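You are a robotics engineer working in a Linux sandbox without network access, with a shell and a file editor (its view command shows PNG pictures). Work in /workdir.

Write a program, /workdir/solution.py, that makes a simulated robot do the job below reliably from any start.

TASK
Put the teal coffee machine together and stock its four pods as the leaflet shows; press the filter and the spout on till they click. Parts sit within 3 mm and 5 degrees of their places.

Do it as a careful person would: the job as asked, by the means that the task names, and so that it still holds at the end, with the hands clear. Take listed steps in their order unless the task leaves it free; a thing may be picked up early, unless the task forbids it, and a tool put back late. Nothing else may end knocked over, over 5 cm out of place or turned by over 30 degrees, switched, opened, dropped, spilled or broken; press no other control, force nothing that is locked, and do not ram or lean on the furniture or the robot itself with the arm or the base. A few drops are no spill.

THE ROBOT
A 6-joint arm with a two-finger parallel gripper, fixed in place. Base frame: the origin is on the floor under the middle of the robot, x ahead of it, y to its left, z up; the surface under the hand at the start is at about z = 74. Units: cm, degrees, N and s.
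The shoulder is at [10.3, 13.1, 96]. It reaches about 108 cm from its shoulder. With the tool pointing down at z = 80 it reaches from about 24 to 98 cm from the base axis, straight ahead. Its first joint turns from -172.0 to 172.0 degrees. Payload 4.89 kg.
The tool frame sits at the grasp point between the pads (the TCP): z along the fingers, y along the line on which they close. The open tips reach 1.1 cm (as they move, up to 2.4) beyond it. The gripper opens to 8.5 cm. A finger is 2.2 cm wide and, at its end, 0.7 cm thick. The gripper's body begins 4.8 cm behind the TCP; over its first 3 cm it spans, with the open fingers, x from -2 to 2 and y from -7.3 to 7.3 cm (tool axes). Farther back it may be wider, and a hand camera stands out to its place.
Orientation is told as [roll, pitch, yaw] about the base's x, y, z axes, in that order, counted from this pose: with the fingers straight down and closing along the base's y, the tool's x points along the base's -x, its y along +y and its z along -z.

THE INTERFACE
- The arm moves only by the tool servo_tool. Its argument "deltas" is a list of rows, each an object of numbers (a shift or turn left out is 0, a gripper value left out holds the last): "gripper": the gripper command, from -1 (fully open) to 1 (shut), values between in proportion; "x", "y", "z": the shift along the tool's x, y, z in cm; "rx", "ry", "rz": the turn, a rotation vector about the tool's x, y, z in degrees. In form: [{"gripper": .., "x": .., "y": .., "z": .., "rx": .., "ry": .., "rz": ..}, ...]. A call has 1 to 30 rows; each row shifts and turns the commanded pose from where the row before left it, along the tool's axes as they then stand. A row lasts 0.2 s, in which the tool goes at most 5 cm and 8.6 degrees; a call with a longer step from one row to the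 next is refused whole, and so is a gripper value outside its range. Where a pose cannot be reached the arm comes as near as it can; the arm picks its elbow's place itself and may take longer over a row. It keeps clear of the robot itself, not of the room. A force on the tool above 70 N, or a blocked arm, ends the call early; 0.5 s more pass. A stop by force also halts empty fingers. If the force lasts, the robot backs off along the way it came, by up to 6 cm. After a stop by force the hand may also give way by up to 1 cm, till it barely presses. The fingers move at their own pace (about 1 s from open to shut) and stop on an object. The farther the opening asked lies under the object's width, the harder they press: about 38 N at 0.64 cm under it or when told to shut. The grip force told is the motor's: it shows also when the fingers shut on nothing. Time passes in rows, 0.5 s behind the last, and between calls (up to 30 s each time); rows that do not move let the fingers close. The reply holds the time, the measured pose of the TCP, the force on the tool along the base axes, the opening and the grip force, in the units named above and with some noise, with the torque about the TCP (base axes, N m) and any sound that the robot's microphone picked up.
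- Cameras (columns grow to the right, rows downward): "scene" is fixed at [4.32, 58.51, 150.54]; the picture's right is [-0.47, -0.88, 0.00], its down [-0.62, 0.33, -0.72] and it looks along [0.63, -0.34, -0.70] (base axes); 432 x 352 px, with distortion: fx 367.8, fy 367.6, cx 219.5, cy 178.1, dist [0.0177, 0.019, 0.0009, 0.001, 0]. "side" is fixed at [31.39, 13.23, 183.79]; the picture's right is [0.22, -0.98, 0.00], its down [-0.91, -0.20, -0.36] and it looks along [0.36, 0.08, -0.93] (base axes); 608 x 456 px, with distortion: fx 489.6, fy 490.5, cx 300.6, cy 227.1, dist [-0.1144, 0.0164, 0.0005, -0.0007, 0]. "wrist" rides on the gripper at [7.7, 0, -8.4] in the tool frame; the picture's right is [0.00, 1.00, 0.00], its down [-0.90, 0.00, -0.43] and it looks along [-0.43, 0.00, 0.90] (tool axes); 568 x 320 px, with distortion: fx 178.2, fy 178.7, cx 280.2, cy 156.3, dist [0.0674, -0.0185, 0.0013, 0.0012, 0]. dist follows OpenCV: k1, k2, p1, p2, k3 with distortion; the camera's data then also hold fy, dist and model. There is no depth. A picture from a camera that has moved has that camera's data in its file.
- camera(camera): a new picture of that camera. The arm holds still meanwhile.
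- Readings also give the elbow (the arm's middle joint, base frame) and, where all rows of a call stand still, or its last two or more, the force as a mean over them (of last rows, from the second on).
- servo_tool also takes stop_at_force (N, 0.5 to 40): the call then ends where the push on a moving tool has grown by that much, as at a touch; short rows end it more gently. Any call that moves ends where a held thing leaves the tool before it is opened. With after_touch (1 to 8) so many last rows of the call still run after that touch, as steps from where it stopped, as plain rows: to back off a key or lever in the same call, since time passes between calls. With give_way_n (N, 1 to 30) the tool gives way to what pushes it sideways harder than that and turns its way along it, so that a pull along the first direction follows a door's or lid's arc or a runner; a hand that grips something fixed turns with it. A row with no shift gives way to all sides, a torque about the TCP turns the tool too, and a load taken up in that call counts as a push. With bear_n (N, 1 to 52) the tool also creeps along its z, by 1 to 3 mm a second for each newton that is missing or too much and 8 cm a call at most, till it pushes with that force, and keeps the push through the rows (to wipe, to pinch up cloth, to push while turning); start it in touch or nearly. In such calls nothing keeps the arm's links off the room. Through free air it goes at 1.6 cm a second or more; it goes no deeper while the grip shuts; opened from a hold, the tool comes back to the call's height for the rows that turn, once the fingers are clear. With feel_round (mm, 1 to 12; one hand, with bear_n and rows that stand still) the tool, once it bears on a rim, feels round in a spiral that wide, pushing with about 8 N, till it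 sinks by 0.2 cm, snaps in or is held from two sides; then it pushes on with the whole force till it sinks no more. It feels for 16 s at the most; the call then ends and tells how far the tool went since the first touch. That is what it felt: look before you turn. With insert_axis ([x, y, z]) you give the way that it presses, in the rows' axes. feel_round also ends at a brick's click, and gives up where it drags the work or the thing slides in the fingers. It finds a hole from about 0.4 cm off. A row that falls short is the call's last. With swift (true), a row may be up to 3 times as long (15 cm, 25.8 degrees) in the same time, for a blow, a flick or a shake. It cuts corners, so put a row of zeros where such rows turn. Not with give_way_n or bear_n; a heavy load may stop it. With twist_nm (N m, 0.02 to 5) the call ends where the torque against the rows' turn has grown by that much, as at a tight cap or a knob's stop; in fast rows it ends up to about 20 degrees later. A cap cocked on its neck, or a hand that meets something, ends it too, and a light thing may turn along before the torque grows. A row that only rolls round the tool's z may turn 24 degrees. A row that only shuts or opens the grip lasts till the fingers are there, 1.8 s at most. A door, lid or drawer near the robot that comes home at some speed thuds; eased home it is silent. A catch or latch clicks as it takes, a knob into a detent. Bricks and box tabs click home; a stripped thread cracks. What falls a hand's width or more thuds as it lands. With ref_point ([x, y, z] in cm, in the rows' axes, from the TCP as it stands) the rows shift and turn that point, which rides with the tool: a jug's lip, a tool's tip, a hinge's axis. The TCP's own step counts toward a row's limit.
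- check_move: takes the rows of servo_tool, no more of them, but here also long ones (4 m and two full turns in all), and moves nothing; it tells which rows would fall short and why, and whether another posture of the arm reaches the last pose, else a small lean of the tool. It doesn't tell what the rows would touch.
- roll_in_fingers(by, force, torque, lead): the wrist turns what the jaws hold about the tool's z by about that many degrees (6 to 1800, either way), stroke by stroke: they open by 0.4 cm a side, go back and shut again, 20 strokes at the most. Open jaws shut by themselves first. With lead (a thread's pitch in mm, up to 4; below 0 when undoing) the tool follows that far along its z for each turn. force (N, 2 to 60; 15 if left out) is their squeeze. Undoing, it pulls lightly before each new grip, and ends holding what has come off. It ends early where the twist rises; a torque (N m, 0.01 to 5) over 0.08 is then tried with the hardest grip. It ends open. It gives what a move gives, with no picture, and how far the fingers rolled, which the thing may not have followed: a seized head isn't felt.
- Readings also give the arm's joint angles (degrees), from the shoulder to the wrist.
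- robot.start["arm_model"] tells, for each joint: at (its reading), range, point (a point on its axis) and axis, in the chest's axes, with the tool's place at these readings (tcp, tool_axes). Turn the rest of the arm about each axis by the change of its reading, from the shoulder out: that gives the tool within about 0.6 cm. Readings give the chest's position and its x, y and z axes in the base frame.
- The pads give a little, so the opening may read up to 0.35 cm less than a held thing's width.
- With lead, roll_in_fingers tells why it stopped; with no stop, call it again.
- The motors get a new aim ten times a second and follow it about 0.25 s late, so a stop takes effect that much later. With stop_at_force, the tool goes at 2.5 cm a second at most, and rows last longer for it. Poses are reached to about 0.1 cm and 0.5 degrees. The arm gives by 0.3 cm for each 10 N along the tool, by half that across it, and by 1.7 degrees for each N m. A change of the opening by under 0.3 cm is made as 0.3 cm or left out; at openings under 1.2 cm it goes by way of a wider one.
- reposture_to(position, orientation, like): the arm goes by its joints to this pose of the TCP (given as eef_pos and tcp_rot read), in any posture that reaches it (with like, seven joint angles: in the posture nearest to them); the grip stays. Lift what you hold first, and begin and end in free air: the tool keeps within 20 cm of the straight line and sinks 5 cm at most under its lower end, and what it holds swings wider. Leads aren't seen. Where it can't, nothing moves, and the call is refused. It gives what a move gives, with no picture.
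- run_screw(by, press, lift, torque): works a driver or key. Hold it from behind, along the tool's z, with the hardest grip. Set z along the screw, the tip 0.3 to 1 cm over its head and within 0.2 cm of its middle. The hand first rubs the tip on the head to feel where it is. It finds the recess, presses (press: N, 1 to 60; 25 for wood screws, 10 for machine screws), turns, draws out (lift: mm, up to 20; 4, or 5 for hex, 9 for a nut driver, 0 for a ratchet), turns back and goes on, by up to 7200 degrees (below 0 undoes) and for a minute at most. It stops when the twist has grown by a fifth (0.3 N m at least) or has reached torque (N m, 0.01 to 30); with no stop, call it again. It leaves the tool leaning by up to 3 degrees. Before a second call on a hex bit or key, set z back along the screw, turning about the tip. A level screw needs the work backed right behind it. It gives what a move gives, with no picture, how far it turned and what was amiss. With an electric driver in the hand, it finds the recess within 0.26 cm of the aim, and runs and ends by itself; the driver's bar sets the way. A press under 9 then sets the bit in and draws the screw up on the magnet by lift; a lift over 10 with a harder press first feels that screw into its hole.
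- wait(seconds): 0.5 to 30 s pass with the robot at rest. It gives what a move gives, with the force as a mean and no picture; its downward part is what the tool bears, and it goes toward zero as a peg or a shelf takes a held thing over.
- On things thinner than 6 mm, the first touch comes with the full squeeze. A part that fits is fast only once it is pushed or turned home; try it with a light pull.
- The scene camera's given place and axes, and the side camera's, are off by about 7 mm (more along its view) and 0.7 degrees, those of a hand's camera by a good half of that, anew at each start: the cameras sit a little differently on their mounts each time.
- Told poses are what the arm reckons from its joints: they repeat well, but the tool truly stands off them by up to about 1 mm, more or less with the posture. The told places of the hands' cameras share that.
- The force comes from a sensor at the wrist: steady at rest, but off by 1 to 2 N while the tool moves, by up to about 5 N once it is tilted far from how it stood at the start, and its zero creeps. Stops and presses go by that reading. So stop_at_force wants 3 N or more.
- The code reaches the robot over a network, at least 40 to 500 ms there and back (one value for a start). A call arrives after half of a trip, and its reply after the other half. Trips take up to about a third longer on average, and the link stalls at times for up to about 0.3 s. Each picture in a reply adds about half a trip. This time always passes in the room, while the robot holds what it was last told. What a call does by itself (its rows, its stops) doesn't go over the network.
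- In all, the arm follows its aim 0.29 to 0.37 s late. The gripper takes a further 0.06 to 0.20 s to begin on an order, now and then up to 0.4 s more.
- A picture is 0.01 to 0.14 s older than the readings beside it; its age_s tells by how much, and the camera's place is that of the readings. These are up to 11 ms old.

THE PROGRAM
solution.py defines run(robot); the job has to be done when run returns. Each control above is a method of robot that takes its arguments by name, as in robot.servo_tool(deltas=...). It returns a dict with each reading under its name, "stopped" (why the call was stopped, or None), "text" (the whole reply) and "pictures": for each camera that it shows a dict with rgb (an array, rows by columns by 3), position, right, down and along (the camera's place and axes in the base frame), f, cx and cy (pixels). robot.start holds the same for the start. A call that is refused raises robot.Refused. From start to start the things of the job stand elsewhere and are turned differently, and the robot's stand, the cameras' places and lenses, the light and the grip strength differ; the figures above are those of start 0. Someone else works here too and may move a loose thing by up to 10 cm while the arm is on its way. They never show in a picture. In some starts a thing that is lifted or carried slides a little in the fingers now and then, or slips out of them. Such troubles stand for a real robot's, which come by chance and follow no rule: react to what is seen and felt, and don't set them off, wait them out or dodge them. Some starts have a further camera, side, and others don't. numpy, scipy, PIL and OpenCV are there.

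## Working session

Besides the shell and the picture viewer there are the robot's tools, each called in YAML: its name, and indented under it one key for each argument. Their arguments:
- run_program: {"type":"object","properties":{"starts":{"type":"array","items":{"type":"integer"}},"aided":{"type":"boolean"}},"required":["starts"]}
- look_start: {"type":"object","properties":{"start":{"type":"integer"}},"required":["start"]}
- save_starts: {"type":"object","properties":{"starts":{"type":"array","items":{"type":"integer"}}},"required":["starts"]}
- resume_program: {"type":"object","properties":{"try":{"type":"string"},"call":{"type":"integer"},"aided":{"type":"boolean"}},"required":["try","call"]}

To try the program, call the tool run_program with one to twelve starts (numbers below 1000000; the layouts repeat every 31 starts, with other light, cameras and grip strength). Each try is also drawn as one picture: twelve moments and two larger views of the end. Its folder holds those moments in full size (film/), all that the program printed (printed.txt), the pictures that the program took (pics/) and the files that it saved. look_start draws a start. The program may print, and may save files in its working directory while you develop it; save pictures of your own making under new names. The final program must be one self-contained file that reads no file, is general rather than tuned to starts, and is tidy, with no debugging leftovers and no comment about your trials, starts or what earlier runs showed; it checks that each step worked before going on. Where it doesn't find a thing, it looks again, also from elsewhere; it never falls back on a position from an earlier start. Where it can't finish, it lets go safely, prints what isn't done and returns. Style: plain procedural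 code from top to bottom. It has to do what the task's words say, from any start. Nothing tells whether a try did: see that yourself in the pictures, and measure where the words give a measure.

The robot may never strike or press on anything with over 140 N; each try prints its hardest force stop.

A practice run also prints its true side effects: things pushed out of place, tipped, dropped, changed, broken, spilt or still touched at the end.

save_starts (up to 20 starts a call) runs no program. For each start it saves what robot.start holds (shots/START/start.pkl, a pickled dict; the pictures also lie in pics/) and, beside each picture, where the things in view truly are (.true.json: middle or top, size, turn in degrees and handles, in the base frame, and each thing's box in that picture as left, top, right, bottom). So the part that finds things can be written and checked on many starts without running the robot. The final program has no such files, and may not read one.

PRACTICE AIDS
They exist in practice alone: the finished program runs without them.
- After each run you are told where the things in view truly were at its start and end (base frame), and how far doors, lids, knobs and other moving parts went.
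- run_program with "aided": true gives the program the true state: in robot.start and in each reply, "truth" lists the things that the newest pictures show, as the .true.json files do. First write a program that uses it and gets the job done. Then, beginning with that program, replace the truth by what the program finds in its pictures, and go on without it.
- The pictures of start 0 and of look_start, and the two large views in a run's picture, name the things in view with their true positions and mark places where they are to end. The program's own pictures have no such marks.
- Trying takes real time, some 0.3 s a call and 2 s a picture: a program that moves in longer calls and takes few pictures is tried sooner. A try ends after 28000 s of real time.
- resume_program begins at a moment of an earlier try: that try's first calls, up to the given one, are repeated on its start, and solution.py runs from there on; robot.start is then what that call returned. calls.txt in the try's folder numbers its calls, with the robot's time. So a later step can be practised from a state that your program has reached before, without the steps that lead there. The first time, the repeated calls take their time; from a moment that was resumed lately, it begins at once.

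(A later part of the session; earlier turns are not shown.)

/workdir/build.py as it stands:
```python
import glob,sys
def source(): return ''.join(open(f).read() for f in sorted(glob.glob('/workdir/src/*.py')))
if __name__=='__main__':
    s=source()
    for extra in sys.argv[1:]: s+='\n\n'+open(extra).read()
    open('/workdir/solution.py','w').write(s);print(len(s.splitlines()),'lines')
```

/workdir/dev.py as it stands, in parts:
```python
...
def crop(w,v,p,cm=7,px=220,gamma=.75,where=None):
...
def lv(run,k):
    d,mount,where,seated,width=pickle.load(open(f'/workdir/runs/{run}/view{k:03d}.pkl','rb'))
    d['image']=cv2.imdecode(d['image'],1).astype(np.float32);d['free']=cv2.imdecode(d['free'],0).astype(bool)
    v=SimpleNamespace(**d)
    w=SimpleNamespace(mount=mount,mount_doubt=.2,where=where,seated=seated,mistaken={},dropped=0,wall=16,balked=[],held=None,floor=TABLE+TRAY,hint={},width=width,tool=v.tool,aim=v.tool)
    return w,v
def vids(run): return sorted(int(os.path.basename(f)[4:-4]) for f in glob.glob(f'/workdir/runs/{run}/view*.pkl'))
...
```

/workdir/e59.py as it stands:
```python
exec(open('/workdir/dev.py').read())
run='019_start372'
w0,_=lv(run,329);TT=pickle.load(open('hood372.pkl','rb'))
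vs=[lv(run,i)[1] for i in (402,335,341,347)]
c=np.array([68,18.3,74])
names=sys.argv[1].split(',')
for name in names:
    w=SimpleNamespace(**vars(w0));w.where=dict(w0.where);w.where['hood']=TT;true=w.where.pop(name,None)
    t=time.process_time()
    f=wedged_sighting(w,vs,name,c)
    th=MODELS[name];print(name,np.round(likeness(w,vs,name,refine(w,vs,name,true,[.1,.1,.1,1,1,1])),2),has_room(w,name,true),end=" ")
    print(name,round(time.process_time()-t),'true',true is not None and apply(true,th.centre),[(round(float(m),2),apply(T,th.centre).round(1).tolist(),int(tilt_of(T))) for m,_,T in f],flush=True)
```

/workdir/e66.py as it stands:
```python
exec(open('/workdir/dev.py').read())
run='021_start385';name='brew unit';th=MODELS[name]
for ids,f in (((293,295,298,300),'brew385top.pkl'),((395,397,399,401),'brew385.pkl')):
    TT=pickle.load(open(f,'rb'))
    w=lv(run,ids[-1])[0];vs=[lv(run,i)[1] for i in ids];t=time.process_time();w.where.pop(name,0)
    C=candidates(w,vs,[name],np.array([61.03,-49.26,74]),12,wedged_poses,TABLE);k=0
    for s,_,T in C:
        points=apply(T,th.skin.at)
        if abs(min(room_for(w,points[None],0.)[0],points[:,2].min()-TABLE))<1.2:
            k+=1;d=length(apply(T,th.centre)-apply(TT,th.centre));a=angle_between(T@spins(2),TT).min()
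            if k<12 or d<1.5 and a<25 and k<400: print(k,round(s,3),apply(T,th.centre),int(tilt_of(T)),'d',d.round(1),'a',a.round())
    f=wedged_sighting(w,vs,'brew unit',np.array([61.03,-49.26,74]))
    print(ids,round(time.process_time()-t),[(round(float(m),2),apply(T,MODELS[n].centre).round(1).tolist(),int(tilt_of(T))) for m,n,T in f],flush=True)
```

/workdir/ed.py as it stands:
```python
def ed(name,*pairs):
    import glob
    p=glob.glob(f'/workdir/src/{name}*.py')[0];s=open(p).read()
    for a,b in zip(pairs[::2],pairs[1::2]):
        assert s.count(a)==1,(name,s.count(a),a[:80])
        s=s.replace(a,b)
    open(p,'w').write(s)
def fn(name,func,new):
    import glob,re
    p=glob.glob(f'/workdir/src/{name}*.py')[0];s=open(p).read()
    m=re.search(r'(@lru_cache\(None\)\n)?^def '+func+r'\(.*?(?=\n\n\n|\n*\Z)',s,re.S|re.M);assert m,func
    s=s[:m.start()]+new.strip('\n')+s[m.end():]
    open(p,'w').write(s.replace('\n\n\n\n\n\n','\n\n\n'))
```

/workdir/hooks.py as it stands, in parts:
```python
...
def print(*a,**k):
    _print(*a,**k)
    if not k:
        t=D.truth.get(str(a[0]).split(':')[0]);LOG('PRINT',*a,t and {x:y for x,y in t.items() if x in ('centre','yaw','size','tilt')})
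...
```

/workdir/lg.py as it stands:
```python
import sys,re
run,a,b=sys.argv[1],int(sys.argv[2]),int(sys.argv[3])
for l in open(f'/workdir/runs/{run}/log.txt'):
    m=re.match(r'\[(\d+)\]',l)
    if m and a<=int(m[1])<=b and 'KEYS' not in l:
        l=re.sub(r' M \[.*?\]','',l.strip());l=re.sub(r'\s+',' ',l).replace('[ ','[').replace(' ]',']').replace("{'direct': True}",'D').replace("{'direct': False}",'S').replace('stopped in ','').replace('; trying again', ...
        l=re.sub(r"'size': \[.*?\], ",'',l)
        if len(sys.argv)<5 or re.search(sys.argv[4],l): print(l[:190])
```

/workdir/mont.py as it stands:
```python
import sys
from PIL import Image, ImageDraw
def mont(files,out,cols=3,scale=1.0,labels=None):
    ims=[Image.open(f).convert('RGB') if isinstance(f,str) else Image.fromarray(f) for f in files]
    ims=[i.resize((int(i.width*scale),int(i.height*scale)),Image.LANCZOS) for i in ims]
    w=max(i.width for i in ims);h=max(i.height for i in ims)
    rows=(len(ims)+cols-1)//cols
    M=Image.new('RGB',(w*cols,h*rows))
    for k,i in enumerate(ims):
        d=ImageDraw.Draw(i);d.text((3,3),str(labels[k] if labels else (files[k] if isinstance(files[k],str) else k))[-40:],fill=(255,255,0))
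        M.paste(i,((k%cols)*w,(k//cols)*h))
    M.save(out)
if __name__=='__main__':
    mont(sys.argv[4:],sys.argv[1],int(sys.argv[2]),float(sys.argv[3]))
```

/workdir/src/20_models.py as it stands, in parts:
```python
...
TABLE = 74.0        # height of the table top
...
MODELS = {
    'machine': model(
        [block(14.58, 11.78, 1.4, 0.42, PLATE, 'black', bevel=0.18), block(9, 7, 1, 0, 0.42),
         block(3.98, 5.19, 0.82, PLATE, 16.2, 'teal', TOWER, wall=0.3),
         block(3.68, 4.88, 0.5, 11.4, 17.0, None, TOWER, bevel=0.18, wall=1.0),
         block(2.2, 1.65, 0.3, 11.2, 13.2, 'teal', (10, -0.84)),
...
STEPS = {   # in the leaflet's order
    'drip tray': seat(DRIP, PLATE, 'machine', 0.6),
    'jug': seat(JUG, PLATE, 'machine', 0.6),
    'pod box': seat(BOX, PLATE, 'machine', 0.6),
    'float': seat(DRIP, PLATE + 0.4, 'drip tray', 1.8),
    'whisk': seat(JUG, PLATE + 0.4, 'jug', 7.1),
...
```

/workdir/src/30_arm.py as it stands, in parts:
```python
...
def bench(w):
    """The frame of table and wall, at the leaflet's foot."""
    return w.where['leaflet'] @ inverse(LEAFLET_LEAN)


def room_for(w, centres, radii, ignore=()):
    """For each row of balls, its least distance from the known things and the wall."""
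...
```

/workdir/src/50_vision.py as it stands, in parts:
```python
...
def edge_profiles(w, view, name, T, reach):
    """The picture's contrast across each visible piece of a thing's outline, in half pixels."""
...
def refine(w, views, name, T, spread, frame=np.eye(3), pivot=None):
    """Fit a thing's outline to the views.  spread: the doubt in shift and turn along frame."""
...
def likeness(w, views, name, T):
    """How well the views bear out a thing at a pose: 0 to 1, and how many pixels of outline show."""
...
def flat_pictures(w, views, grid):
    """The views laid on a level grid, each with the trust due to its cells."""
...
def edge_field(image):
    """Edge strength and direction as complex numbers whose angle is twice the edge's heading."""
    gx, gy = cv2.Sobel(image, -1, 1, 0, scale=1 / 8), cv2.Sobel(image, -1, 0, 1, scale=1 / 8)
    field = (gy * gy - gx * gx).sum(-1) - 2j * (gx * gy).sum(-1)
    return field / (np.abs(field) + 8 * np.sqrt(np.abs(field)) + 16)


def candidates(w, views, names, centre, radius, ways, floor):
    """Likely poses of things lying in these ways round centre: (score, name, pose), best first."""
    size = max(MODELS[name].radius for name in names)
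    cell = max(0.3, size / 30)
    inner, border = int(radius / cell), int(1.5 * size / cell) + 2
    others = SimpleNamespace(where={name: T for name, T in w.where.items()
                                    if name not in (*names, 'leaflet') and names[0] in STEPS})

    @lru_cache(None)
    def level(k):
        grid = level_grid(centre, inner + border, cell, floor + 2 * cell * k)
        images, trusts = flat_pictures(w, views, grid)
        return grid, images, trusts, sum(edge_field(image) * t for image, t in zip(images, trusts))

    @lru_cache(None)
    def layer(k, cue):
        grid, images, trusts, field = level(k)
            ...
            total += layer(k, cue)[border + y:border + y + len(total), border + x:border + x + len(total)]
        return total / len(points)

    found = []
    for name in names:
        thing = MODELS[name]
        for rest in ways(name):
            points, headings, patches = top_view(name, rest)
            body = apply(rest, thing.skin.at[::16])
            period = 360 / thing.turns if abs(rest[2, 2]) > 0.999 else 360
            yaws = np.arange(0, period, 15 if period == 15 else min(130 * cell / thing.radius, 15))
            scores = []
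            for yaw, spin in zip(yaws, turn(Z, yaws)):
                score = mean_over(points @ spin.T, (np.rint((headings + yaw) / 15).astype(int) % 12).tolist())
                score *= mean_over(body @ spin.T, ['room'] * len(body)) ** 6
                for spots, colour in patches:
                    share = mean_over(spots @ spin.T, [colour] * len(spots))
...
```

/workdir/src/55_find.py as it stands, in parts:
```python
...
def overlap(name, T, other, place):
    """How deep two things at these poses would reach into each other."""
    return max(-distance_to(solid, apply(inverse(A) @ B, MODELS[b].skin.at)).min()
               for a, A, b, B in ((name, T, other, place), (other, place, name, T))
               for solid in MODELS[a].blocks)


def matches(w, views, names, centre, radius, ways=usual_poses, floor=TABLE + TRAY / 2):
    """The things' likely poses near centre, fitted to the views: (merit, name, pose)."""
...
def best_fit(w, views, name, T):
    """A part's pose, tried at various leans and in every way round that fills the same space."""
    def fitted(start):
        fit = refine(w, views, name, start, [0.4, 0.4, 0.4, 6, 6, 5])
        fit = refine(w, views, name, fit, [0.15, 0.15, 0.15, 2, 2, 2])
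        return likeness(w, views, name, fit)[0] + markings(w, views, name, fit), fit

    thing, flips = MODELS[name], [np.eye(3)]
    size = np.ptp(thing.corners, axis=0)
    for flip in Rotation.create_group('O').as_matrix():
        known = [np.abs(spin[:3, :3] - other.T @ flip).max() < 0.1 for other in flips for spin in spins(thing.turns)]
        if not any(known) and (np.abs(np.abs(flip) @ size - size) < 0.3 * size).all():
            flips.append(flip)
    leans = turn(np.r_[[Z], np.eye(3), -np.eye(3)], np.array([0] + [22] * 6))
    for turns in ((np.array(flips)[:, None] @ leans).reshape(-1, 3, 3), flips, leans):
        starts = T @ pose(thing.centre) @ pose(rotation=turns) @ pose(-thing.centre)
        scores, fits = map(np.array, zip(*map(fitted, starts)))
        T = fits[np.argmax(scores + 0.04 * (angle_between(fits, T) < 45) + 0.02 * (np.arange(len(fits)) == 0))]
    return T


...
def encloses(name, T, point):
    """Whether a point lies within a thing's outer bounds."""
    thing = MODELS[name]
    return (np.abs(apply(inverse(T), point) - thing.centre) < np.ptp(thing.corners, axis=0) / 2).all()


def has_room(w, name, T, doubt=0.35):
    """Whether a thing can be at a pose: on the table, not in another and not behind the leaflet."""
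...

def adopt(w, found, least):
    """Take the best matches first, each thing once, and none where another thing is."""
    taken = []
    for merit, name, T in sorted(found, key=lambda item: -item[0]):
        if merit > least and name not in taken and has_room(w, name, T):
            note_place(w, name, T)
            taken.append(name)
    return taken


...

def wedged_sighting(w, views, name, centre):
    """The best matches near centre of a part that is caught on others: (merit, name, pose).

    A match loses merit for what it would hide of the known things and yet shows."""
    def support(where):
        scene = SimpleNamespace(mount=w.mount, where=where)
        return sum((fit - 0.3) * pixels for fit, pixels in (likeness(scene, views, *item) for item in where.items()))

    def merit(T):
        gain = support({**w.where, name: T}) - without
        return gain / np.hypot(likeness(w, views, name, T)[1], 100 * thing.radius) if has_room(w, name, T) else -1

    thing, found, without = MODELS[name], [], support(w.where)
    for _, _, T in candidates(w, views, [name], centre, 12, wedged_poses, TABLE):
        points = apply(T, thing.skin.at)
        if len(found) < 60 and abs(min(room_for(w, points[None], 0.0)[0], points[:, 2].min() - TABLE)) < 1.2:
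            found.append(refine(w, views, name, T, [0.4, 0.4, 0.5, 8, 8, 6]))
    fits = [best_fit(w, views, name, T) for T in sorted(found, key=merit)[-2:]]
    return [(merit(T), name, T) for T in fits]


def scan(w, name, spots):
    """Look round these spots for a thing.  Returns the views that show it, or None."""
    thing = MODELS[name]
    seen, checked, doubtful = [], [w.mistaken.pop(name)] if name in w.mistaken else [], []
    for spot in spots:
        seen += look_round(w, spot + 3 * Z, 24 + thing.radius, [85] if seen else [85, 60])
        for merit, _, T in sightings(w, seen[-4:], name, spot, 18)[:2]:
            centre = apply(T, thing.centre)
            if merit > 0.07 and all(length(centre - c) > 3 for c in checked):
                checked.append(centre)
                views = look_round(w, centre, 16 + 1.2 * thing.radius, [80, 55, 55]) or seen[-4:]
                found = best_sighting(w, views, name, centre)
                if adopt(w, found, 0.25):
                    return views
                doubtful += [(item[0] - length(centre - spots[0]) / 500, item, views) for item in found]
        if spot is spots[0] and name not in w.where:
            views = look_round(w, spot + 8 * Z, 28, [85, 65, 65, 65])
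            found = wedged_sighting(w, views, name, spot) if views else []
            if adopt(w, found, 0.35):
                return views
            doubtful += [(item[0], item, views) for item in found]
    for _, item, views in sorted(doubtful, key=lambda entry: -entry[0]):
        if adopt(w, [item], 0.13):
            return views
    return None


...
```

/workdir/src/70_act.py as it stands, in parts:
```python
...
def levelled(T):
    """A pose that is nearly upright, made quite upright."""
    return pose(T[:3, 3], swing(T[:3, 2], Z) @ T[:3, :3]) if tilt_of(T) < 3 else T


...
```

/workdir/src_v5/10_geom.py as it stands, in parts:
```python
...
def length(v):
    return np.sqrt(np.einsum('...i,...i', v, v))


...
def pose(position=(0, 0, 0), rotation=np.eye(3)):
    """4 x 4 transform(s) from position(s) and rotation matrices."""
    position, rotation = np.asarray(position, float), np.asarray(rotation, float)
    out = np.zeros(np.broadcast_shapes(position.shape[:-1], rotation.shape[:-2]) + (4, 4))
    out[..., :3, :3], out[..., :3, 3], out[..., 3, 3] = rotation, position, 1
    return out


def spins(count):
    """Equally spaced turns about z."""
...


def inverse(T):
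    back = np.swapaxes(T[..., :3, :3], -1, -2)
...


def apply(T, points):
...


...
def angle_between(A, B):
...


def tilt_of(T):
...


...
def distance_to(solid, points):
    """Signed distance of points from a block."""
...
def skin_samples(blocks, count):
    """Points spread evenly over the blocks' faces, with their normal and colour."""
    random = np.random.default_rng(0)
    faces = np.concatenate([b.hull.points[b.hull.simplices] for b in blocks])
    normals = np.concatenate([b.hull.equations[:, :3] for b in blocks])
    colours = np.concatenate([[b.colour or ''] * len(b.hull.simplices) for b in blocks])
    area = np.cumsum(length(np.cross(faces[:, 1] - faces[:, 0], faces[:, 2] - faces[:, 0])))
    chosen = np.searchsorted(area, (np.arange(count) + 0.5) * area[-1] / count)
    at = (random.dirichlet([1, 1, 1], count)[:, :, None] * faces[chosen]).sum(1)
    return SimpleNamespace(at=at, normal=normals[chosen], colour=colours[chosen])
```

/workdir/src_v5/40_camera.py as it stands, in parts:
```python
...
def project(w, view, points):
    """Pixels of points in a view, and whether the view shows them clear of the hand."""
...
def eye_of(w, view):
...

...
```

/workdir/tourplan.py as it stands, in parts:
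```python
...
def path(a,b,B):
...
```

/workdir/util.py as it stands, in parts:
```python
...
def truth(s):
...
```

```bash
cd /workdir && export OMP_NUM_THREADS=1 && cat > p.py <<'E'
from ed import *
ed('55','''    thing, found, without = MODELS[name], [], support(w.where)
    for _, _, T in candidates(w, views, [name], centre, 12, wedged_poses, TABLE):
        points = apply(T, thing.skin.at)
        if len(found) < 60 and abs(min(room_for(w, points[None], 0.0)[0], points[:, 2].min() - TABLE)) < 1.2:
            found.append(refine(w, views, name, T, [0.4, 0.4, 0.5, 8, 8, 6]))
    fits = [best_fit(w, views, name, T) for T in sorted(found, key=merit)[-2:]]
    return [(merit(T), name, T) for T in fits]
''','''    def neighbours(T, others):
        return sum(length(apply(T, thing.centre) - apply(other, thing.centre)) < 3 for other in others)

    thing, found, fits, without = MODELS[name], [], [], support(w.where)
    for _, _, T in candidates(w, views, [name], centre, 12, wedged_poses, TABLE):
        points = apply(T, thing.skin.at)
        if len(found) < 80 and neighbours(T, found) < 8:
            if abs(min(room_for(w, points[None], 0.0)[0], points[:, 2].min() - TABLE)) < 1.2:
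                found.append(T)
    found = [refine(w, views, name, T, [0.4, 0.4, 0.5, 8, 8, 6]) for T in found]
    for T in sorted(found, key=merit, reverse=True):
        if len(fits) < 3 and neighbours(T, fits) < 2:
            fits.append(best_fit(w, views, name, T))
    return [(merit(T), name, T) for T in fits]
''',
"if has_room(w, name, T) else -1","if has_room(w, name, T, 0.8) else -1",
'''def adopt(w, found, least):
''','''def adopt(w, found, least, doubt=0.35):
''',"name not in taken and has_room(w, name, T):","name not in taken and has_room(w, name, T, doubt):",
"if adopt(w, found, 0.35):","if adopt(w, found, 0.35, 0.8):","if adopt(w, [item], 0.13):","if adopt(w, [item], 0.13, 0.8):")
E
python3 p.py; sed -i '/C=candidates/,/if k<12/d' e66.py; python3 e66.py & python3 e59.py "hood,brew unit,box lid"; wait
```

```text
(293, 295, 298, 300) 75 [(0.71, [61.1, -50.1, 92.3], 170), (0.66, [61.1, -49.8, 92.2], 175), (0.25, [61.9, -48.1, 95.2], 140)]
hood [   0.58 1650.99] True hood 82 true [71.44 19.79 85.79] [(0.75, [71.4, 19.8, 85.8], 85), (0.65, [70.1, 19.1, 85.7], 94), (-1.0, [69.8, 22.8, 85.7], 84)]
(395, 397, 399, 401) 71 [(0.19, [60.3, -57.1, 77.7], 77), (0.18, [60.5, -56.5, 76.5], 168), (0.03, [60.1, -57.4, 79.5], 156)]
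brew unit [  0.63 742.34] False brew unit 67 true [60.32 20.59 89.81] [(0.01, [57.6, 21.2, 81.2], 22), (-0.07, [62.2, 16.6, 94.2], 131), (-0.12, [62.9, 15.7, 91.8], 164)]
box lid [  0.73 411.8 ] True box lid 56 true [73.12  4.95 84.81] [(0.14, [66.6, 12.1, 90.4], 9), (0.11, [66.6, 12.1, 90.4], 9), (0.06, [61.9, 9.4, 80.9], 93)]
```

```bash
cd /workdir && export OMP_NUM_THREADS=1 && cat > p.py <<'E'
from ed import *
ed('10','''    """Points spread evenly over the blocks' faces, with their normal and colour."""''',
'''    """Points spread evenly over the blocks' faces, with their normal and colour, and those not in a mouth."""''',
'''    return SimpleNamespace(at=at, normal=normals[chosen], colour=colours[chosen])''',
'''    solid = np.min([distance_to(b, at) for b in blocks], 0) < 0.2
    return SimpleNamespace(at=at, normal=normals[chosen], colour=colours[chosen], solid=at[solid])''')
ed('50',"body = apply(rest, thing.skin.at[::16])","body = apply(rest, thing.skin.solid[::14])")
ed('55',"apply(inverse(A) @ B, MODELS[b].skin.at)","apply(inverse(A) @ B, MODELS[b].skin.solid)",
"        points = apply(T, thing.skin.at)\n        if len(found) < 80","        points = apply(T, thing.skin.solid)\n        if len(found) < 80")
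E
python3 p.py; cat > e68.py <<'E'
exec(open('/workdir/dev.py').read())
run='021_start385';name='brew unit';th=MODELS[name]
ids,f=((293,295,298,300),'brew385top.pkl')
TT=pickle.load(open(f,'rb'))
w=lv(run,ids[-1])[0];vs=[lv(run,i)[1] for i in ids];w.where.pop(name,0)
f=wedged_sighting(w,vs,'brew unit',np.array([61.03,-49.26,74]))
pickle.dump(f,open('f385.pkl','wb'))
out=[]
for m,_,T in f+[(0,0,TT)]:
    sc=SimpleNamespace(mount=w.mount,where={**w.where,name:T})
    print(round(m,2),apply(T,th.centre),int(tilt_of(T)),np.round(likeness(sc,vs,name,T),2),'machine',np.round(likeness(w,vs,'machine',w.where['machine']),2),np.round(likeness(sc,vs,'machine',w.where['machine']),2),'overlap',overlap(name,T,'machine',w.where['machine']))
    out+=[crop(w,v,apply(TT,th.centre),11,240,.6,{name:T}) for v in vs]
mont(out,'v/a.png',4)
E
python3 e68.py
```

```text
0.71 [ 61.14 -50.09  92.31] 170 [   0.46 1169.38] machine [   0.39 6496.87] [   0.54 5080.43] overlap 0.13983829877140064
0.66 [ 61.13 -49.75  92.18] 175 [   0.4  1162.37] machine [   0.39 6496.87] [   0.53 5131.98] overlap 0.2909668024055079
0.46 [ 62.17 -49.76  89.27] 176 [  0.3  846.94] machine [   0.39 6496.87] [   0.48 5736.79] overlap 0.49045685901562264
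0 [ 61.22 -49.8   94.03] 9 [   0.61 2198.56] machine [   0.39 6496.87] [   0.54 5092.  ] overlap 0.1147394431024713
```

View /workdir/v/a.png

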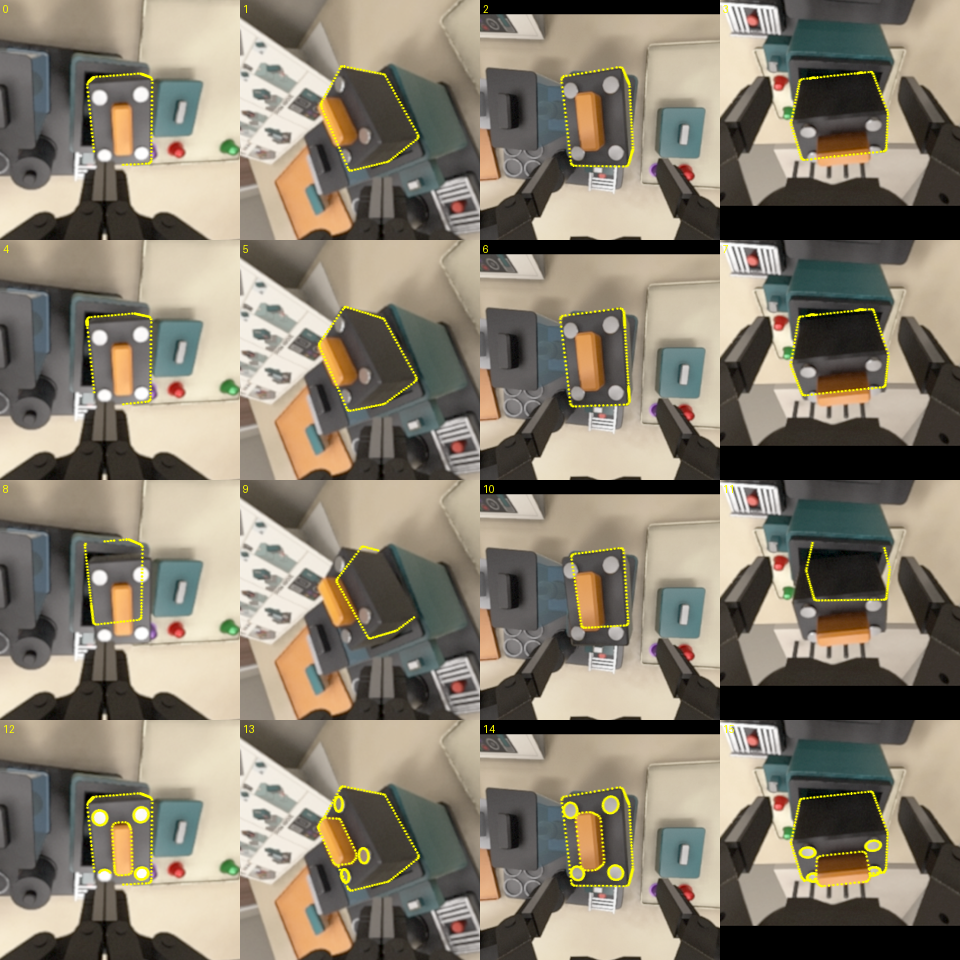

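```bash
cd /workdir && export OMP_NUM_THREADS=1 && cat > p.py <<'E'
from ed import *
ed('55','''    for turns in ((np.array(flips)[:, None] @ leans).reshape(-1, 3, 3), flips, leans):
        starts = T @ pose(thing.centre) @ pose(rotation=turns) @ pose(-thing.centre)
''','''    for turns, pivot in (((np.array(flips)[:, None] @ leans).reshape(-1, 3, 3), thing.centre),
                         (flips, thing.balance), (flips, thing.centre), (leans, thing.centre)):
        starts = T @ pose(pivot) @ pose(rotation=turns) @ pose(-pivot)
''',
'''        gain = support({**w.where, name: T}) - without
        return gain / np.hypot(likeness(w, views, name, T)[1], 100 * thing.radius) if has_room(w, name, T, 0.8) else -1
''','''        outline = sum(7 * thing.radius * view.lens[0, 0] / length(eye_of(w, view) - T[:3, 3]) for view in views)
        return (support({**w.where, name: T}) - without) / outline if has_room(w, name, T, 0.8) else -1
''')
ed('55',"        outline = sum(7","        pixels = sum(7","- without) / outline if","- without) / pixels if")
E
python3 p.py; python3 e66.py & python3 e59.py "hood,brew unit,box lid,round lid,cup grid"; wait
```

```text
(293, 295, 298, 300) 63 [(1.0, [61.2, -49.8, 94.0], 9), (1.0, [61.2, -49.8, 94.0], 9), (0.35, [61.0, -49.3, 91.2], 156)]
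hood [   0.58 1650.99] True hood 77 true [71.44 19.79 85.79] [(0.93, [71.4, 19.8, 85.8], 85), (0.88, [70.1, 19.1, 85.7], 94), (0.29, [69.8, 22.8, 85.7], 84)]
brew unit [  0.63 742.34] True brew unit 53 true [60.32 20.59 89.81] [(0.06, [60.1, 20.8, 89.5], 145), (0.03, [60.9, 21.6, 90.1], 158), (0.01, [57.6, 21.2, 81.2], 22)]
(395, 397, 399, 401) 66 [(0.14, [60.5, -56.5, 76.5], 168), (0.1, [60.8, -49.2, 87.6], 175), (0.1, [60.8, -49.2, 87.6], 175)]
box lid [  0.73 411.8 ] True box lid 57 true [73.12  4.95 84.81] [(0.06, [66.6, 12.1, 90.4], 9), (0.06, [66.6, 12.1, 90.4], 9), (0.06, [61.2, 10.1, 79.5], 93)]
round lid [  0.61 839.68] True round lid 40 true [75.77 21.11 84.31] [(0.15, [62.0, 16.8, 94.6], 65), (0.07, [61.6, 16.4, 90.4], 110), (0.03, [69.3, 7.7, 85.4], 77)]
cup grid [   0.68 2402.66] True cup grid 59 true [70.14 28.76 78.63] [(0.21, [62.9, 8.3, 87.7], 85), (0.19, [63.2, 7.8, 87.8], 93), (0.19, [63.4, 7.2, 83.3], 94)]
```

```bash
cd /workdir && export OMP_NUM_THREADS=1 && cat > e69.py <<'E'
exec(open('/workdir/dev.py').read())
run='019_start372'
w0,_=lv(run,329);TT=pickle.load(open('hood372.pkl','rb'))
vs=[lv(run,i)[1] for i in (402,335,341,347)]
c=np.array([68,18.3,74])
for name in sys.argv[1].split(','):
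    w=SimpleNamespace(**vars(w0));w.where=dict(w0.where);w.where['hood']=TT;true=w.where.pop(name,None);th=MODELS[name]
    C=candidates(w,vs,[name],c,12,wedged_poses,TABLE);k=0;n=0
    print(name,[(eye_of(w,v).round().tolist(),np.round(likeness(w,[v],name,true),2).tolist()) for v in vs])
    for s,_,T in C:
        points=apply(T,th.skin.solid)
        if abs(min(room_for(w,points[None],0.)[0],points[:,2].min()-TABLE))<1.2:
            k+=1;d=length(apply(T,th.centre)-apply(true,th.centre));a=angle_between(T@spins(th.turns),true).min()
            if k<4 or d<1.5 and a<25 and n<3: n+=d<1.5 and a<25;print(name,k,round(s,3),apply(T,th.centre),int(tilt_of(T)),'d',d.round(1),'a',a.round())
E
python3 e69.py "round lid,cup grid" & python3 e69.py "brew unit,tank lid"; wait
```

```text
round lid [([70.0, 20.0, 108.0], [0.4, 183.8]), ([64.0, 10.0, 108.0], [0.17, 105.32]), ([76.0, 26.0, 103.0], [0.33, 337.43]), ([84.0, 10.0, 108.0], [0.55, 200.4])]
round lid 1 0.273 [69.5  7.8 87.2] 100 d 15.0 a 100.0
round lid 2 0.27 [69.2  8.4 89.6] 100 d 15.3 a 100.0
round lid 3 0.27 [69.8  7.2 84.8] 100 d 15.1 a 100.0
round lid 150 0.158 [75.8 21.  83.6] 20 d 0.7 a 21.0
round lid 188 0.146 [75.8 21.3 84.8] 0 d 0.5 a 5.0
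round lid 191 0.145 [75.8 21.3 84.8] 19 d 0.5 a 20.0
cup grid [([70.0, 20.0, 108.0], [0.57, 637.41]), ([64.0, 10.0, 108.0], [0.22, 43.92]), ([76.0, 26.0, 103.0], [0.61, 957.37]), ([84.0, 10.0, 108.0], [0.64, 676.26])]
cup grid 1 0.386 [64.1 12.9 94.4] 80 d 23.2 a 114.0
cup grid 2 0.38 [62.9  9.  89.6] 80 d 23.7 a 80.0
cup grid 3 0.38 [62.9  9.  90.8] 80 d 24.3 a 80.0
cup grid 780 0.238 [70.1 28.8 78.8] 20 d 0.2 a 20.0
cup grid 788 0.237 [70.1 28.8 78.8] 20 d 0.2 a 21.0
cup grid 794 0.236 [70.4 29.1 78.8] 20 d 0.5 a 20.0
brew unit [([70.0, 20.0, 108.0], [0.41, 549.5]), ([64.0, 10.0, 108.0], [0.44, 122.74]), ([76.0, 26.0, 103.0], [0.0, 0.0]), ([84.0, 10.0, 108.0], [0.45, 121.29])]
brew unit 1 0.262 [62.9 16.5 90.8] 160 d 4.9 a 163.0
brew unit 2 0.25 [64.4 12.  95.6] 159 d 11.1 a 166.0
brew unit 3 0.248 [62.3 15.6 87.2] 140 d 6.0 a 140.0
brew unit 218 0.158 [60.5 20.4 90.8] 0 d 1.0 a 2.0
brew unit 252 0.153 [60.8 21.  90.8] 20 d 1.2 a 20.0
brew unit 255 0.152 [60.2 20.7 90.8] 20 d 1.0 a 20.0
tank lid [([70.0, 20.0, 108.0], [0.63, 129.99]), ([64.0, 10.0, 108.0], [0.35, 461.23]), ([76.0, 26.0, 103.0], [0.24, 145.73]), ([84.0, 10.0, 108.0], [0.41, 101.07])]
tank lid 1 0.332 [70.1  8.1 87.2] 100 d 6.5 a 115.0
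tank lid 2 0.321 [69.8  8.4 88.4] 100 d 5.5 a 115.0
tank lid 3 0.314 [70.7  7.8 84.8] 100 d 8.5 a 115.0
tank lid 618 0.195 [66.8 12.  90.8] 20 d 0.6 a 20.0
tank lid 657 0.192 [66.8 12.3 90.8] 0 d 0.3 a 1.0
tank lid 876 0.179 [66.5 12.  92. ] 0 d 1.4 a 1.0
```

```bash
cd /workdir && export OMP_NUM_THREADS=1 && cat > p.py <<'E'
from ed import *
ed('50','''def candidates(w, views,''','''def novelty(w, view, known):
    """The view with a picture that is 1 all over, but low along the outlines of the known things."""
    image = np.ones(view.free.shape, np.float32)
    for name, T in known.items():
        seen = edge_profiles(w, view, name, T, 1)
        for x, y in project(w, view, seen.points)[0].round() if seen else ():
            cv2.circle(image, (int(x), int(y)), 3, 0.25, -1)
    return SimpleNamespace(**{**vars(view), 'image': image})


def candidates(w, views,''',
'''and names[0] in STEPS})
''','''and names[0] in STEPS})
    novel = [novelty(w, view, others.where) for view in views]
''',
'''        return grid, images, trusts, sum(edge_field(image) * t for image, t in zip(images, trusts))
''','''        fields = [edge_field(image) * t * new for image, t, new in zip(images, trusts, flat_pictures(w, novel, grid)[0])]
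        return grid, images, trusts, sum(fields)
''')
E
python3 p.py; python3 e69.py "round lid,cup grid" & python3 e69.py "brew unit,tank lid"; wait
```

```text
round lid [([70.0, 20.0, 108.0], [0.4, 183.8]), ([64.0, 10.0, 108.0], [0.17, 105.32]), ([76.0, 26.0, 103.0], [0.33, 337.43]), ([84.0, 10.0, 108.0], [0.55, 200.4])]
round lid 1 0.182 [61.7 12.  93.2] 80 d 19.0 a 80.0
round lid 2 0.182 [62.  11.7 94.4] 80 d 19.5 a 80.0
round lid 3 0.182 [62.6 15.6 93.2] 100 d 16.8 a 100.0
round lid 183 0.081 [76.1 21.3 83.6] 20 d 0.8 a 20.0
round lid 213 0.076 [75.8 21.3 84.8] 0 d 0.5 a 5.0
round lid 229 0.074 [76.4 21.3 84.8] 20 d 0.8 a 20.0
cup grid [([70.0, 20.0, 108.0], [0.57, 637.41]), ([64.0, 10.0, 108.0], [0.22, 43.92]), ([76.0, 26.0, 103.0], [0.61, 957.37]), ([84.0, 10.0, 108.0], [0.64, 676.26])]
cup grid 1 0.349 [60.8 10.8 93.2] 80 d 24.9 a 80.0
cup grid 2 0.346 [60.5 11.1 92. ] 80 d 24.2 a 80.0
cup grid 3 0.344 [59.9 11.4 90.8] 80 d 23.5 a 80.0
cup grid 1091 0.127 [70.4 28.8 78.8] 20 d 0.3 a 20.0
cup grid 1123 0.124 [70.1 28.8 78.8] 0 d 0.2 a 0.0
cup grid 1125 0.124 [70.1 28.8 78.8] 20 d 0.2 a 21.0
brew unit [([70.0, 20.0, 108.0], [0.41, 549.5]), ([64.0, 10.0, 108.0], [0.44, 122.74]), ([76.0, 26.0, 103.0], [0.0, 0.0]), ([84.0, 10.0, 108.0], [0.45, 121.29])]
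brew unit 1 0.194 [64.7 12.6 93.2] 140 d 9.7 a 140.0
brew unit 2 0.188 [64.1 11.7 95.6] 160 d 11.3 a 161.0
brew unit 3 0.182 [64.4 12.  95.6] 159 d 11.1 a 166.0
brew unit 98 0.127 [59.9 20.4 88.4] 0 d 1.5 a 12.0
brew unit 126 0.122 [60.5 20.4 90.8] 0 d 1.0 a 2.0
brew unit 127 0.122 [59.9 21.  90.8] 20 d 1.1 a 21.0
tank lid [([70.0, 20.0, 108.0], [0.63, 129.99]), ([64.0, 10.0, 108.0], [0.35, 461.23]), ([76.0, 26.0, 103.0], [0.24, 145.73]), ([84.0, 10.0, 108.0], [0.41, 101.07])]
tank lid 1 0.19 [61.7 12.  92. ] 80 d 5.5 a 84.0
tank lid 2 0.189 [76.7 24.9 89.6] 80 d 15.7 a 81.0
tank lid 3 0.188 [68.6 26.7 90.8] 100 d 14.2 a 112.0
tank lid 1041 0.103 [66.5 12.  92. ] 0 d 1.4 a 1.0
tank lid 1059 0.102 [66.5 11.7 90.8] 20 d 1.0 a 20.0
tank lid 1125 0.099 [66.5 11.7 90.8] 0 d 1.0 a 1.0
```

```bash
cd /workdir && export OMP_NUM_THREADS=1 && cat > p.py <<'E'
from ed import *
import re
s=open('src/50_vision.py').read()
a=s.index('def novelty');b=s.index('def candidates(w')
open('src/50_vision.py','w').write(s[:a]+s[b:])
ed('50','''    novel = [novelty(w, view, others.where) for view in views]
''','',
'''        fields = [edge_field(image) * t * new for image, t, new in zip(images, trusts, flat_pictures(w, novel, grid)[0])]
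        return grid, images, trusts, sum(fields)
''','''        return grid, images, trusts, sum(edge_field(image) * t for image, t in zip(images, trusts))
''')
fn('55','wedged_sighting','''
def wedged_sighting(w, views, name, centre):
    """The best matches near centre of a part that is caught on others: (merit, name, pose).

    A match loses merit for what it would hide of the known things and yet shows."""
    def support(where):
        scene = SimpleNamespace(mount=w.mount, where=where)
        return sum((fit - 0.3) * pixels for fit, pixels in (likeness(scene, views, *item) for item in where.items()))

    def merit(T):
        pixels = sum(7 * thing.radius * view.lens[0, 0] / length(eye_of(w, view) - T[:3, 3]) for view in views)
        return (support({**w.where, name: T}) - without) / pixels if has_room(w, name, T, 0.8) else -1

    def distinct(poses, count):
        kept = np.zeros((0, 4, 4))
        for T in poses:
            near = length(apply(kept, [thing.centre])[:, 0] - apply(T, thing.centre)) < 2
            if (near & (kept[:, :3, 2] @ T[:3, 2] > 0.8)).sum() < 2 and len(kept) < count:
                points = apply(T, thing.skin.solid)
                if abs(min(room_for(w, points[None], 0.0)[0], points[:, 2].min() - TABLE)) < 1.2:
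                    kept = np.r_[kept, [T]]
        return kept

    thing, without = MODELS[name], support(w.where)
    found = distinct([T for _, _, T in candidates(w, views, [name], centre, 12, wedged_poses, TABLE)], 400)
    found = [refine(w, views, name, T, [0.4, 0.4, 0.5, 8, 8, 6]) for T in found]
    found = distinct(sorted(found, key=lambda T: -likeness(w, views, name, T)[0]), 60)
    fits = [best_fit(w, views, name, T) for T in sorted(found, key=merit)[-3:]]
    return [(merit(T), name, T) for T in fits]
''')
E
python3 p.py; python3 e66.py & python3 e59.py "hood,brew unit,round lid,cup grid,tank lid"; wait
```

```text
(293, 295, 298, 300) 77 [(1.0, [61.2, -49.8, 94.0], 9), (1.0, [61.2, -49.8, 94.0], 9), (1.0, [61.2, -49.8, 94.0], 9)]
hood [   0.58 1650.99] True hood 94 true [71.44 19.79 85.79] [(0.88, [70.1, 19.1, 85.7], 94), (0.88, [70.1, 19.1, 85.7], 94), (0.93, [71.4, 19.8, 85.8], 85)]
(395, 397, 399, 401) 80 [(0.14, [60.5, -56.5, 76.5], 168), (0.19, [60.3, -57.1, 77.7], 77), (0.19, [60.3, -57.1, 77.7], 77)]
brew unit [  0.63 742.34] True brew unit 70 true [60.32 20.59 89.81] [(0.03, [60.9, 21.6, 90.1], 158), (0.06, [58.9, 20.9, 88.7], 77), (0.06, [60.1, 20.8, 89.5], 145)]
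round lid [  0.61 839.68] True round lid 47 true [75.77 21.11 84.31] [(0.86, [75.9, 21.1, 84.3], 2), (0.87, [75.9, 21.0, 84.4], 1), (0.86, [75.9, 21.1, 84.3], 2)]
cup grid [   0.68 2402.66] True cup grid 99 true [70.14 28.76 78.63] [(1.14, [70.2, 28.8, 78.6], 1), (1.19, [70.1, 29.0, 78.7], 176), (1.19, [70.1, 29.0, 78.7], 176)]
tank lid [  0.63 847.11] True tank lid 71 true [67.05 12.54 90.79] [(0.02, [63.2, 16.9, 89.0], 145), (0.13, [66.2, 11.4, 92.3], 136), (0.47, [67.1, 12.4, 90.7], 2)]
```

```bash
cd /workdir && export OMP_NUM_THREADS=1 && (python3 e21.py 021_start386 021_start383 021_start384 021_start385 021_start387 021_start388 021_start389 021_start390 021_start391 021_start392 021_start393 2>&1 | cut -c1-250) & (cd /workdir; OMP_NUM_THREADS=1 python3 e21.py 019_start347 019_start372 019_start373 019_start374 019_start375 019_start376 019_start377 019_start378 019_start380 019_start381 019_start382 2>&1 | cut -c1-250); wait
```

```text
021_start386 7 whisk m0.19 alt0.15 d0.1 tilt0; MISSING spout [np.float64(0.26), np.float64(0.23)]
021_start383 7 MISSING float [np.float64(0.24), np.float64(0.18)]; spout m0.29 alt0.27 d0.0 tilt75
021_start384 7 
021_start385 7 
021_start387 8 
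021_start388 7 
021_start389 8 spout m0.38 alt0.25 d0.0 tilt15
021_start390 8 float m0.25 alt0.25 d0.1 tilt0; whisk m0.23 alt0.16 d0.0 tilt0; spout m0.55 alt0.26 d0.0 tilt12
021_start391 8 
021_start392 9 drip tray m0.39 alt0.32 d0.2 tilt1; spout m0.34 alt0.21 d0.0 tilt77
021_start393 8 spout m0.29 alt0.25 d0.0 tilt75
019_start347 8 spout m0.28 alt0.25 d0.0 tilt7
019_start372 7 
019_start373 8 filter m0.24 alt0.06 d0.0 tilt0
019_start374 8 
019_start375 7 
019_start376 7 float m0.38 alt0.31 d0.0 tilt0
019_start377 8 
019_start378 8 float m0.29 alt0.28 d0.1 tilt0; spout m0.29 alt0.28 d0.0 tilt68
019_start380 8 spout m0.47 alt0.32 d0.0 tilt11
019_start381 8 cup grid m0.42 alt0.20 d0.8 tilt0
019_start382 8 float m0.34 alt0.28 d0.1 tilt0; spout m0.26 alt0.25 d0.0 tilt77
```

```bash
cd /workdir && export OMP_NUM_THREADS=1 && cat > e70.py <<'E'
exec(open('/workdir/dev.py').read())
for run,name in (('021_start386','spout'),('021_start383','float'),('019_start381','cup grid')):
    ids=vids(run)
    W=[lv(run,i) for i in ids[:15]];w=W[-1][0];V=[v for _,v in W]
    w.where={n:w.where[n] for n in ('machine','leaflet')};w.mount_doubt=.5
    middle=apply(w.where['machine'],4*Z);beside=apply(inverse(bench(w)),middle)[0];found=[]
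    for side,tray in ((-1,V[7:11]),(1,V[11:15])):
        found+=matches(w,tray,list(STEPS),apply(bench(w),(beside+side*34,-18,0)),27)
    adopt(w,found,.11);w.where.pop(name,0)
    print(run,V[-1].truth.get(name,{}).get('centre'))
    for m,n,T in sorted([a for a in found if a[1]==name],key=lambda a:-a[0])[:5]:
        print('  ',round(m,2),apply(T,MODELS[n].centre),int(tilt_of(T)),has_room(w,n,T),[(o,round(overlap(n,T,o,P),2),encloses(o,P,apply(T,MODELS[n].centre))) for o,P in w.where.items() if overlap(n,T,o,P)>0])
E
python3 e70.py; python3 lg.py 021_start386 20 42 | head; python3 lg.py 021_start386 140 170
```

```text
021_start386 None
   0.26 [86.53  5.03 77.42] 8 False [('hood', np.float64(0.42), np.True_)]
   0.23 [83.6   7.71 76.85] 0 False [('hood', np.float64(0.55), np.True_)]
   0.23 [83.61  7.91 76.4 ] 9 False [('hood', np.float64(0.53), np.True_)]
   0.22 [83.78  4.82 76.5 ] 6 False [('hood', np.float64(0.58), np.True_)]
   0.21 [83.78  4.84 76.71] 3 False [('hood', np.float64(0.6), np.True_)]
021_start383 [72.9, 16.3, 75.4]
   0.24 [ 47.34 -60.84  75.6 ] 0 False [('red pod', np.float64(1.04), np.True_)]
   0.18 [ 47.39 -60.83  75.57] 179 False [('red pod', np.float64(1.06), np.True_)]
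   0.12 [ 47.82 -60.2   74.99] 90 False [('red pod', np.float64(1.1), np.True_)]
   0.06 [72.79 16.3  75.52] 0 True []
   0.04 [ 47.55 -65.99  75.51] 0 False [('gold pod', np.float64(0.99), np.True_)]
019_start381 [39.9, 35.1, 75.2]
   0.42 [40.4  35.7  75.21] 0 True []
   0.35 [39.03 34.26 75.24] 0 True []
   0.2 [52.27 24.74 75.12] 0 False [('drip tray', np.float64(0.19), np.True_)]
   0.12 [ 97.02 -22.03  75.09] 0 True [('tank lid', np.float64(0.03), np.False_)]
   0.09 [101.66   3.62  74.9 ] 0 False [('brew unit', np.float64(1.38), np.True_)]
[31] survey {'machine': 'err [-0.02 0.03 0.01] yaw -0.0', 'leaflet': '', 'tank lid': 'err [-0.01 -0.04 0.05] yaw 0.2'}
[31] ===== drip tray clock 81.4 real 106
[34] confirm True [0.66 336.27] moved [0.26 0.28 0.14] z 73.62 err [-6.41 6.2 -0.78] yaw -12.2
[34] plan D cost 2.3 width 5.8 skew 0 tcp [0. -1.52 3.45] pick tilt 7 put tilt 8 cpu 1.0
[37] confirm True [0.38 489.64] moved [0.08 0.07 0.24] z 73.86 err [-6.33 6.28 -0.54] yaw -11.8
[42] picked w 5.79 held-plan [-0.11 0.05 -0.03 0.12 -0.26 0.04] err [-6.31 6.39 2.51] yaw -11.8
[140] search -> drip tray True [54.67 57.47 75.37] tilt 178.0 [0.61 496.57]
[148] study [0.51 738.23] dark 0.0 up [-0.01 -0.01 -1. 75.42] turned 3.0
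[148] plan D None
[148] plan S None
[148] plan S cost 19.6 width 5.8 skew 0 tcp [0. -0.03 -1.34] pick tilt 15 put tilt False cpu 0.3
[150] search spout [48.09 40.09 76.32] {'everywhere': False}
[161] search -> spout False [48.09 40.1 77.17] tilt 179.0 None
[161] confirm True [0.62 187.08] moved [0.05 -0.01 -0.1] z 74.38 err [0.09 0.04 0.03] yaw -0.3
[161] plan S cost 2.8 width 1.38 skew 0 tcp [0. 0. 3.97] pick tilt 0 put tilt False cpu 1.0
[170] confirm True [0.73 165.97] moved [-0.04 0.02 -0.07] z 74.32 err [0.05 0.06 -0.03] yaw -0.1
```

```bash
cd /workdir && export OMP_NUM_THREADS=1 && cat > e71.py <<'E'
exec(open('/workdir/dev.py').read())
import re
rows=[]
for d in sorted(glob.glob('runs/0[12][0-9]_start*')):
    run=os.path.basename(d)
    if int(run[:3])<17 or not os.path.exists(d+'/log.txt'): continue
    name=None
    for l in open(d+'/log.txt'):
        m=re.match(r'\[(\d+)\] ===== (.*) clock',l)
        if m: name=m[2]
        m=re.match(r'\[(\d+)\]\s+confirm (\w+) \[\s*([\d.]+)\s+([\d.]+)\s*\].*?(err \[(.*?)\])?( yaw.*)?$',l.strip())
        if m and m[2]=='True':
            e=np.array(m[6].split(),float) if m[6] else np.zeros(3)
            rows.append((run,int(m[1]),name,float(m[3]),float(m[4]),length(e[:2])))
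pickle.dump(rows,open('conf.pkl','wb'))
s=np.array([r[3] for r in rows]);print(len(rows),np.percentile(s,[1,5,10,25,50]))
for r in rows:
    if r[5]>.4: print(r)
E
python3 e71.py
```

```text
1304 [0.41 0.55 0.58 0.64 0.7 ]
('017_start341', 142, 'cup grid', 0.66, 1023.11, np.float64(0.4816637831516918))
('017_start341', 145, 'cup grid', 0.64, 1293.65, np.float64(0.5277309920783505))
('019_start372', 155, 'cup grid', 0.63, 978.07, np.float64(0.5658621740318043))
('019_start372', 158, 'cup grid', 0.63, 1170.02, np.float64(0.587281874401041))
('019_start375', 141, 'cup grid', 0.72, 894.56, np.float64(0.45486261662176636))
('019_start375', 144, 'cup grid', 0.61, 1123.35, np.float64(0.46043457732885357))
('019_start381', 143, 'cup grid', 0.62, 971.59, np.float64(0.7582216034906946))
('021_start386', 34, 'drip tray', 0.66, 336.27, np.float64(8.91785288059856))
('021_start386', 37, 'drip tray', 0.38, 489.64, np.float64(8.91668660433908))
('021_start386', 60, 'drip tray', 0.58, 497.09, np.float64(41.42796760643708))
('021_start386', 63, 'drip tray', 0.39, 522.56, np.float64(41.769233892902555))
('021_start386', 82, 'drip tray', 0.6, 329.21, np.float64(41.18612023485582))
('021_start386', 85, 'drip tray', 0.38, 416.34, np.float64(41.532276605069455))
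('021_start388', 85, 'pod box', 0.42, 465.68, np.float64(2.9265850406232863))
('021_start388', 88, 'pod box', 0.38, 533.09, np.float64(2.88334874755032))
('021_start388', 112, 'pod box', 0.37, 426.09, np.float64(3.046112276328632))
('021_start388', 120, 'pod box', 0.35, 463.11, np.float64(2.9846607847458984))
('021_start388', 123, 'pod box', 0.33, 543.86, np.float64(2.9487794085010837))
```

```bash
cd /workdir && export OMP_NUM_THREADS=1 && cat > e72.py <<'E'
exec(open('/workdir/dev.py').read())
rows=pickle.load(open('conf.pkl','rb'));rng=np.random.default_rng(0)
part=int(sys.argv[1])
sel=[r for r in rows if r[5]>.4 or r[3]<.5 or rng.random()<(.6 if r[2]=='cup grid' else .2)][part::2]
t=time.process_time();n=0
for run,k,name,sc,px,e in sel:
    try: w,v=lv(run,k)
    except FileNotFoundError: continue
    if name not in w.where: continue
    T=levelled(w.where[name]);lean=.3 if tilt_of(T)<1 and name!='spout' else 2.
    T=refine(w,[v],name,T,[.25,.25,.15,lean,lean,2.5]);s,p=likeness(w,[v],name,T)
    F=[refine(w,[v],name,T@pose(d*a),[.3,.3,.1,lean,lean,2]) for d in (-3.2,-2.4,-1.6,-.8,.8,1.6,2.4,3.2) for a in (X,Y)]
    L=[likeness(w,[v],name,f) for f in F];j=np.argmax([l[0]*(l[1]>.6*p) for l in L]);n+=1
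    tr=v.truth.get(name);err=lambda T:tr and round(float(length((apply(T,MODELS[name].centre)-tr['centre'])[:2])),2)
    d=length(F[j][:3,3]-T[:3,3])
    if e>.4 or L[j][0]>s and d>.3: print(run,k,name,'own',round(s,2),round(p),err(T),'rival',np.round(L[j],2),err(F[j]),'d',d.round(1),flush=True)
print(n,time.process_time()-t)
E
python3 e72.py 0 > o0.txt & python3 e72.py 1 > o1.txt; wait; cat o0.txt o1.txt | sort
```

```text
017_start338 338 spout own 0.41 195 None rival [  0.46 195.83] None d 0.4
017_start341 142 cup grid own 0.66 1023 0.49 rival [   0.66 1029.7 ] 0.5 d 0.1
017_start341 145 cup grid own 0.69 1289 0.12 rival [   0.69 1289.32] 0.11 d 0.0
017_start348 126 float own 0.4 69 0.18 rival [ 0.53 69.04] 0.38 d 0.6
017_start348 296 tank lid own 0.5 509 0.28 rival [  0.57 489.83] 0.37 d 0.6
017_start351 372 spout own 0.48 266 None rival [  0.57 292.03] None d 1.7
017_start351 412 spout own 0.52 266 None rival [  0.58 291.65] None d 1.7
018_start371 136 spout own 0.46 265 None rival [  0.63 246.22] None d 1.7
019_start372 155 cup grid own 0.63 978 0.57 rival [  0.68 971.87] 0.46 d 0.4
019_start372 158 cup grid own 0.63 1170 0.61 rival [   0.69 1166.84] 0.36 d 0.4
019_start375 141 cup grid own 0.72 894 0.45 rival [  0.72 895.26] 0.46 d 0.0
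019_start375 144 cup grid own 0.61 1123 0.44 rival [   0.68 1120.71] 0.07 d 0.5
019_start381 143 cup grid own 0.62 971 0.76 rival [  0.74 955.78] 0.06 d 0.8
019_start382 237 tank own 0.35 536 0.33 rival [  0.56 545.82] 0.56 d 0.8
019_start382 354 spout own 0.44 264 None rival [  0.51 288.37] None d 1.6
019_start382 375 spout own 0.46 265 None rival [  0.51 287.91] None d 1.7
021_start379 130 float own 0.47 69 0.22 rival [ 0.57 69.55] 0.24 d 0.5
021_start386 221 drip tray own 0.43 225 19.54 rival [  0.58 193.87] 19.72 d 2.5
021_start386 34 drip tray own 0.66 336 8.92 rival [  0.7  391.63] 8.92 d 0.1
021_start386 37 drip tray own 0.43 281 8.95 rival [  0.45 287.99] 8.94 d 0.3
021_start386 60 drip tray own 0.58 497 41.42 rival [  0.65 505.39] 41.75 d 0.4
021_start386 63 drip tray own 0.4 511 41.65 rival [  0.42 501.83] 41.64 d 0.1
021_start386 82 drip tray own 0.6 329 41.19 rival [  0.62 322.16] 41.64 d 0.5
021_start386 85 drip tray own 0.44 416 41.41 rival [  0.57 395.71] 41.59 d 1.1
021_start388 112 pod box own 0.37 426 3.04 rival [  0.64 447.65] 0.34 d 2.8
021_start388 120 pod box own 0.35 463 3.0 rival [  0.7  502.96] 0.09 d 3.3
021_start388 123 pod box own 0.34 545 2.94 rival [  0.75 580.14] 0.14 d 3.3
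021_start388 85 pod box own 0.42 465 2.94 rival [  0.83 505.61] 0.12 d 3.0
021_start388 88 pod box own 0.44 538 2.39 rival [  0.84 568.49] 0.12 d 2.4
161 39.960182712
161 41.795272884999996
```

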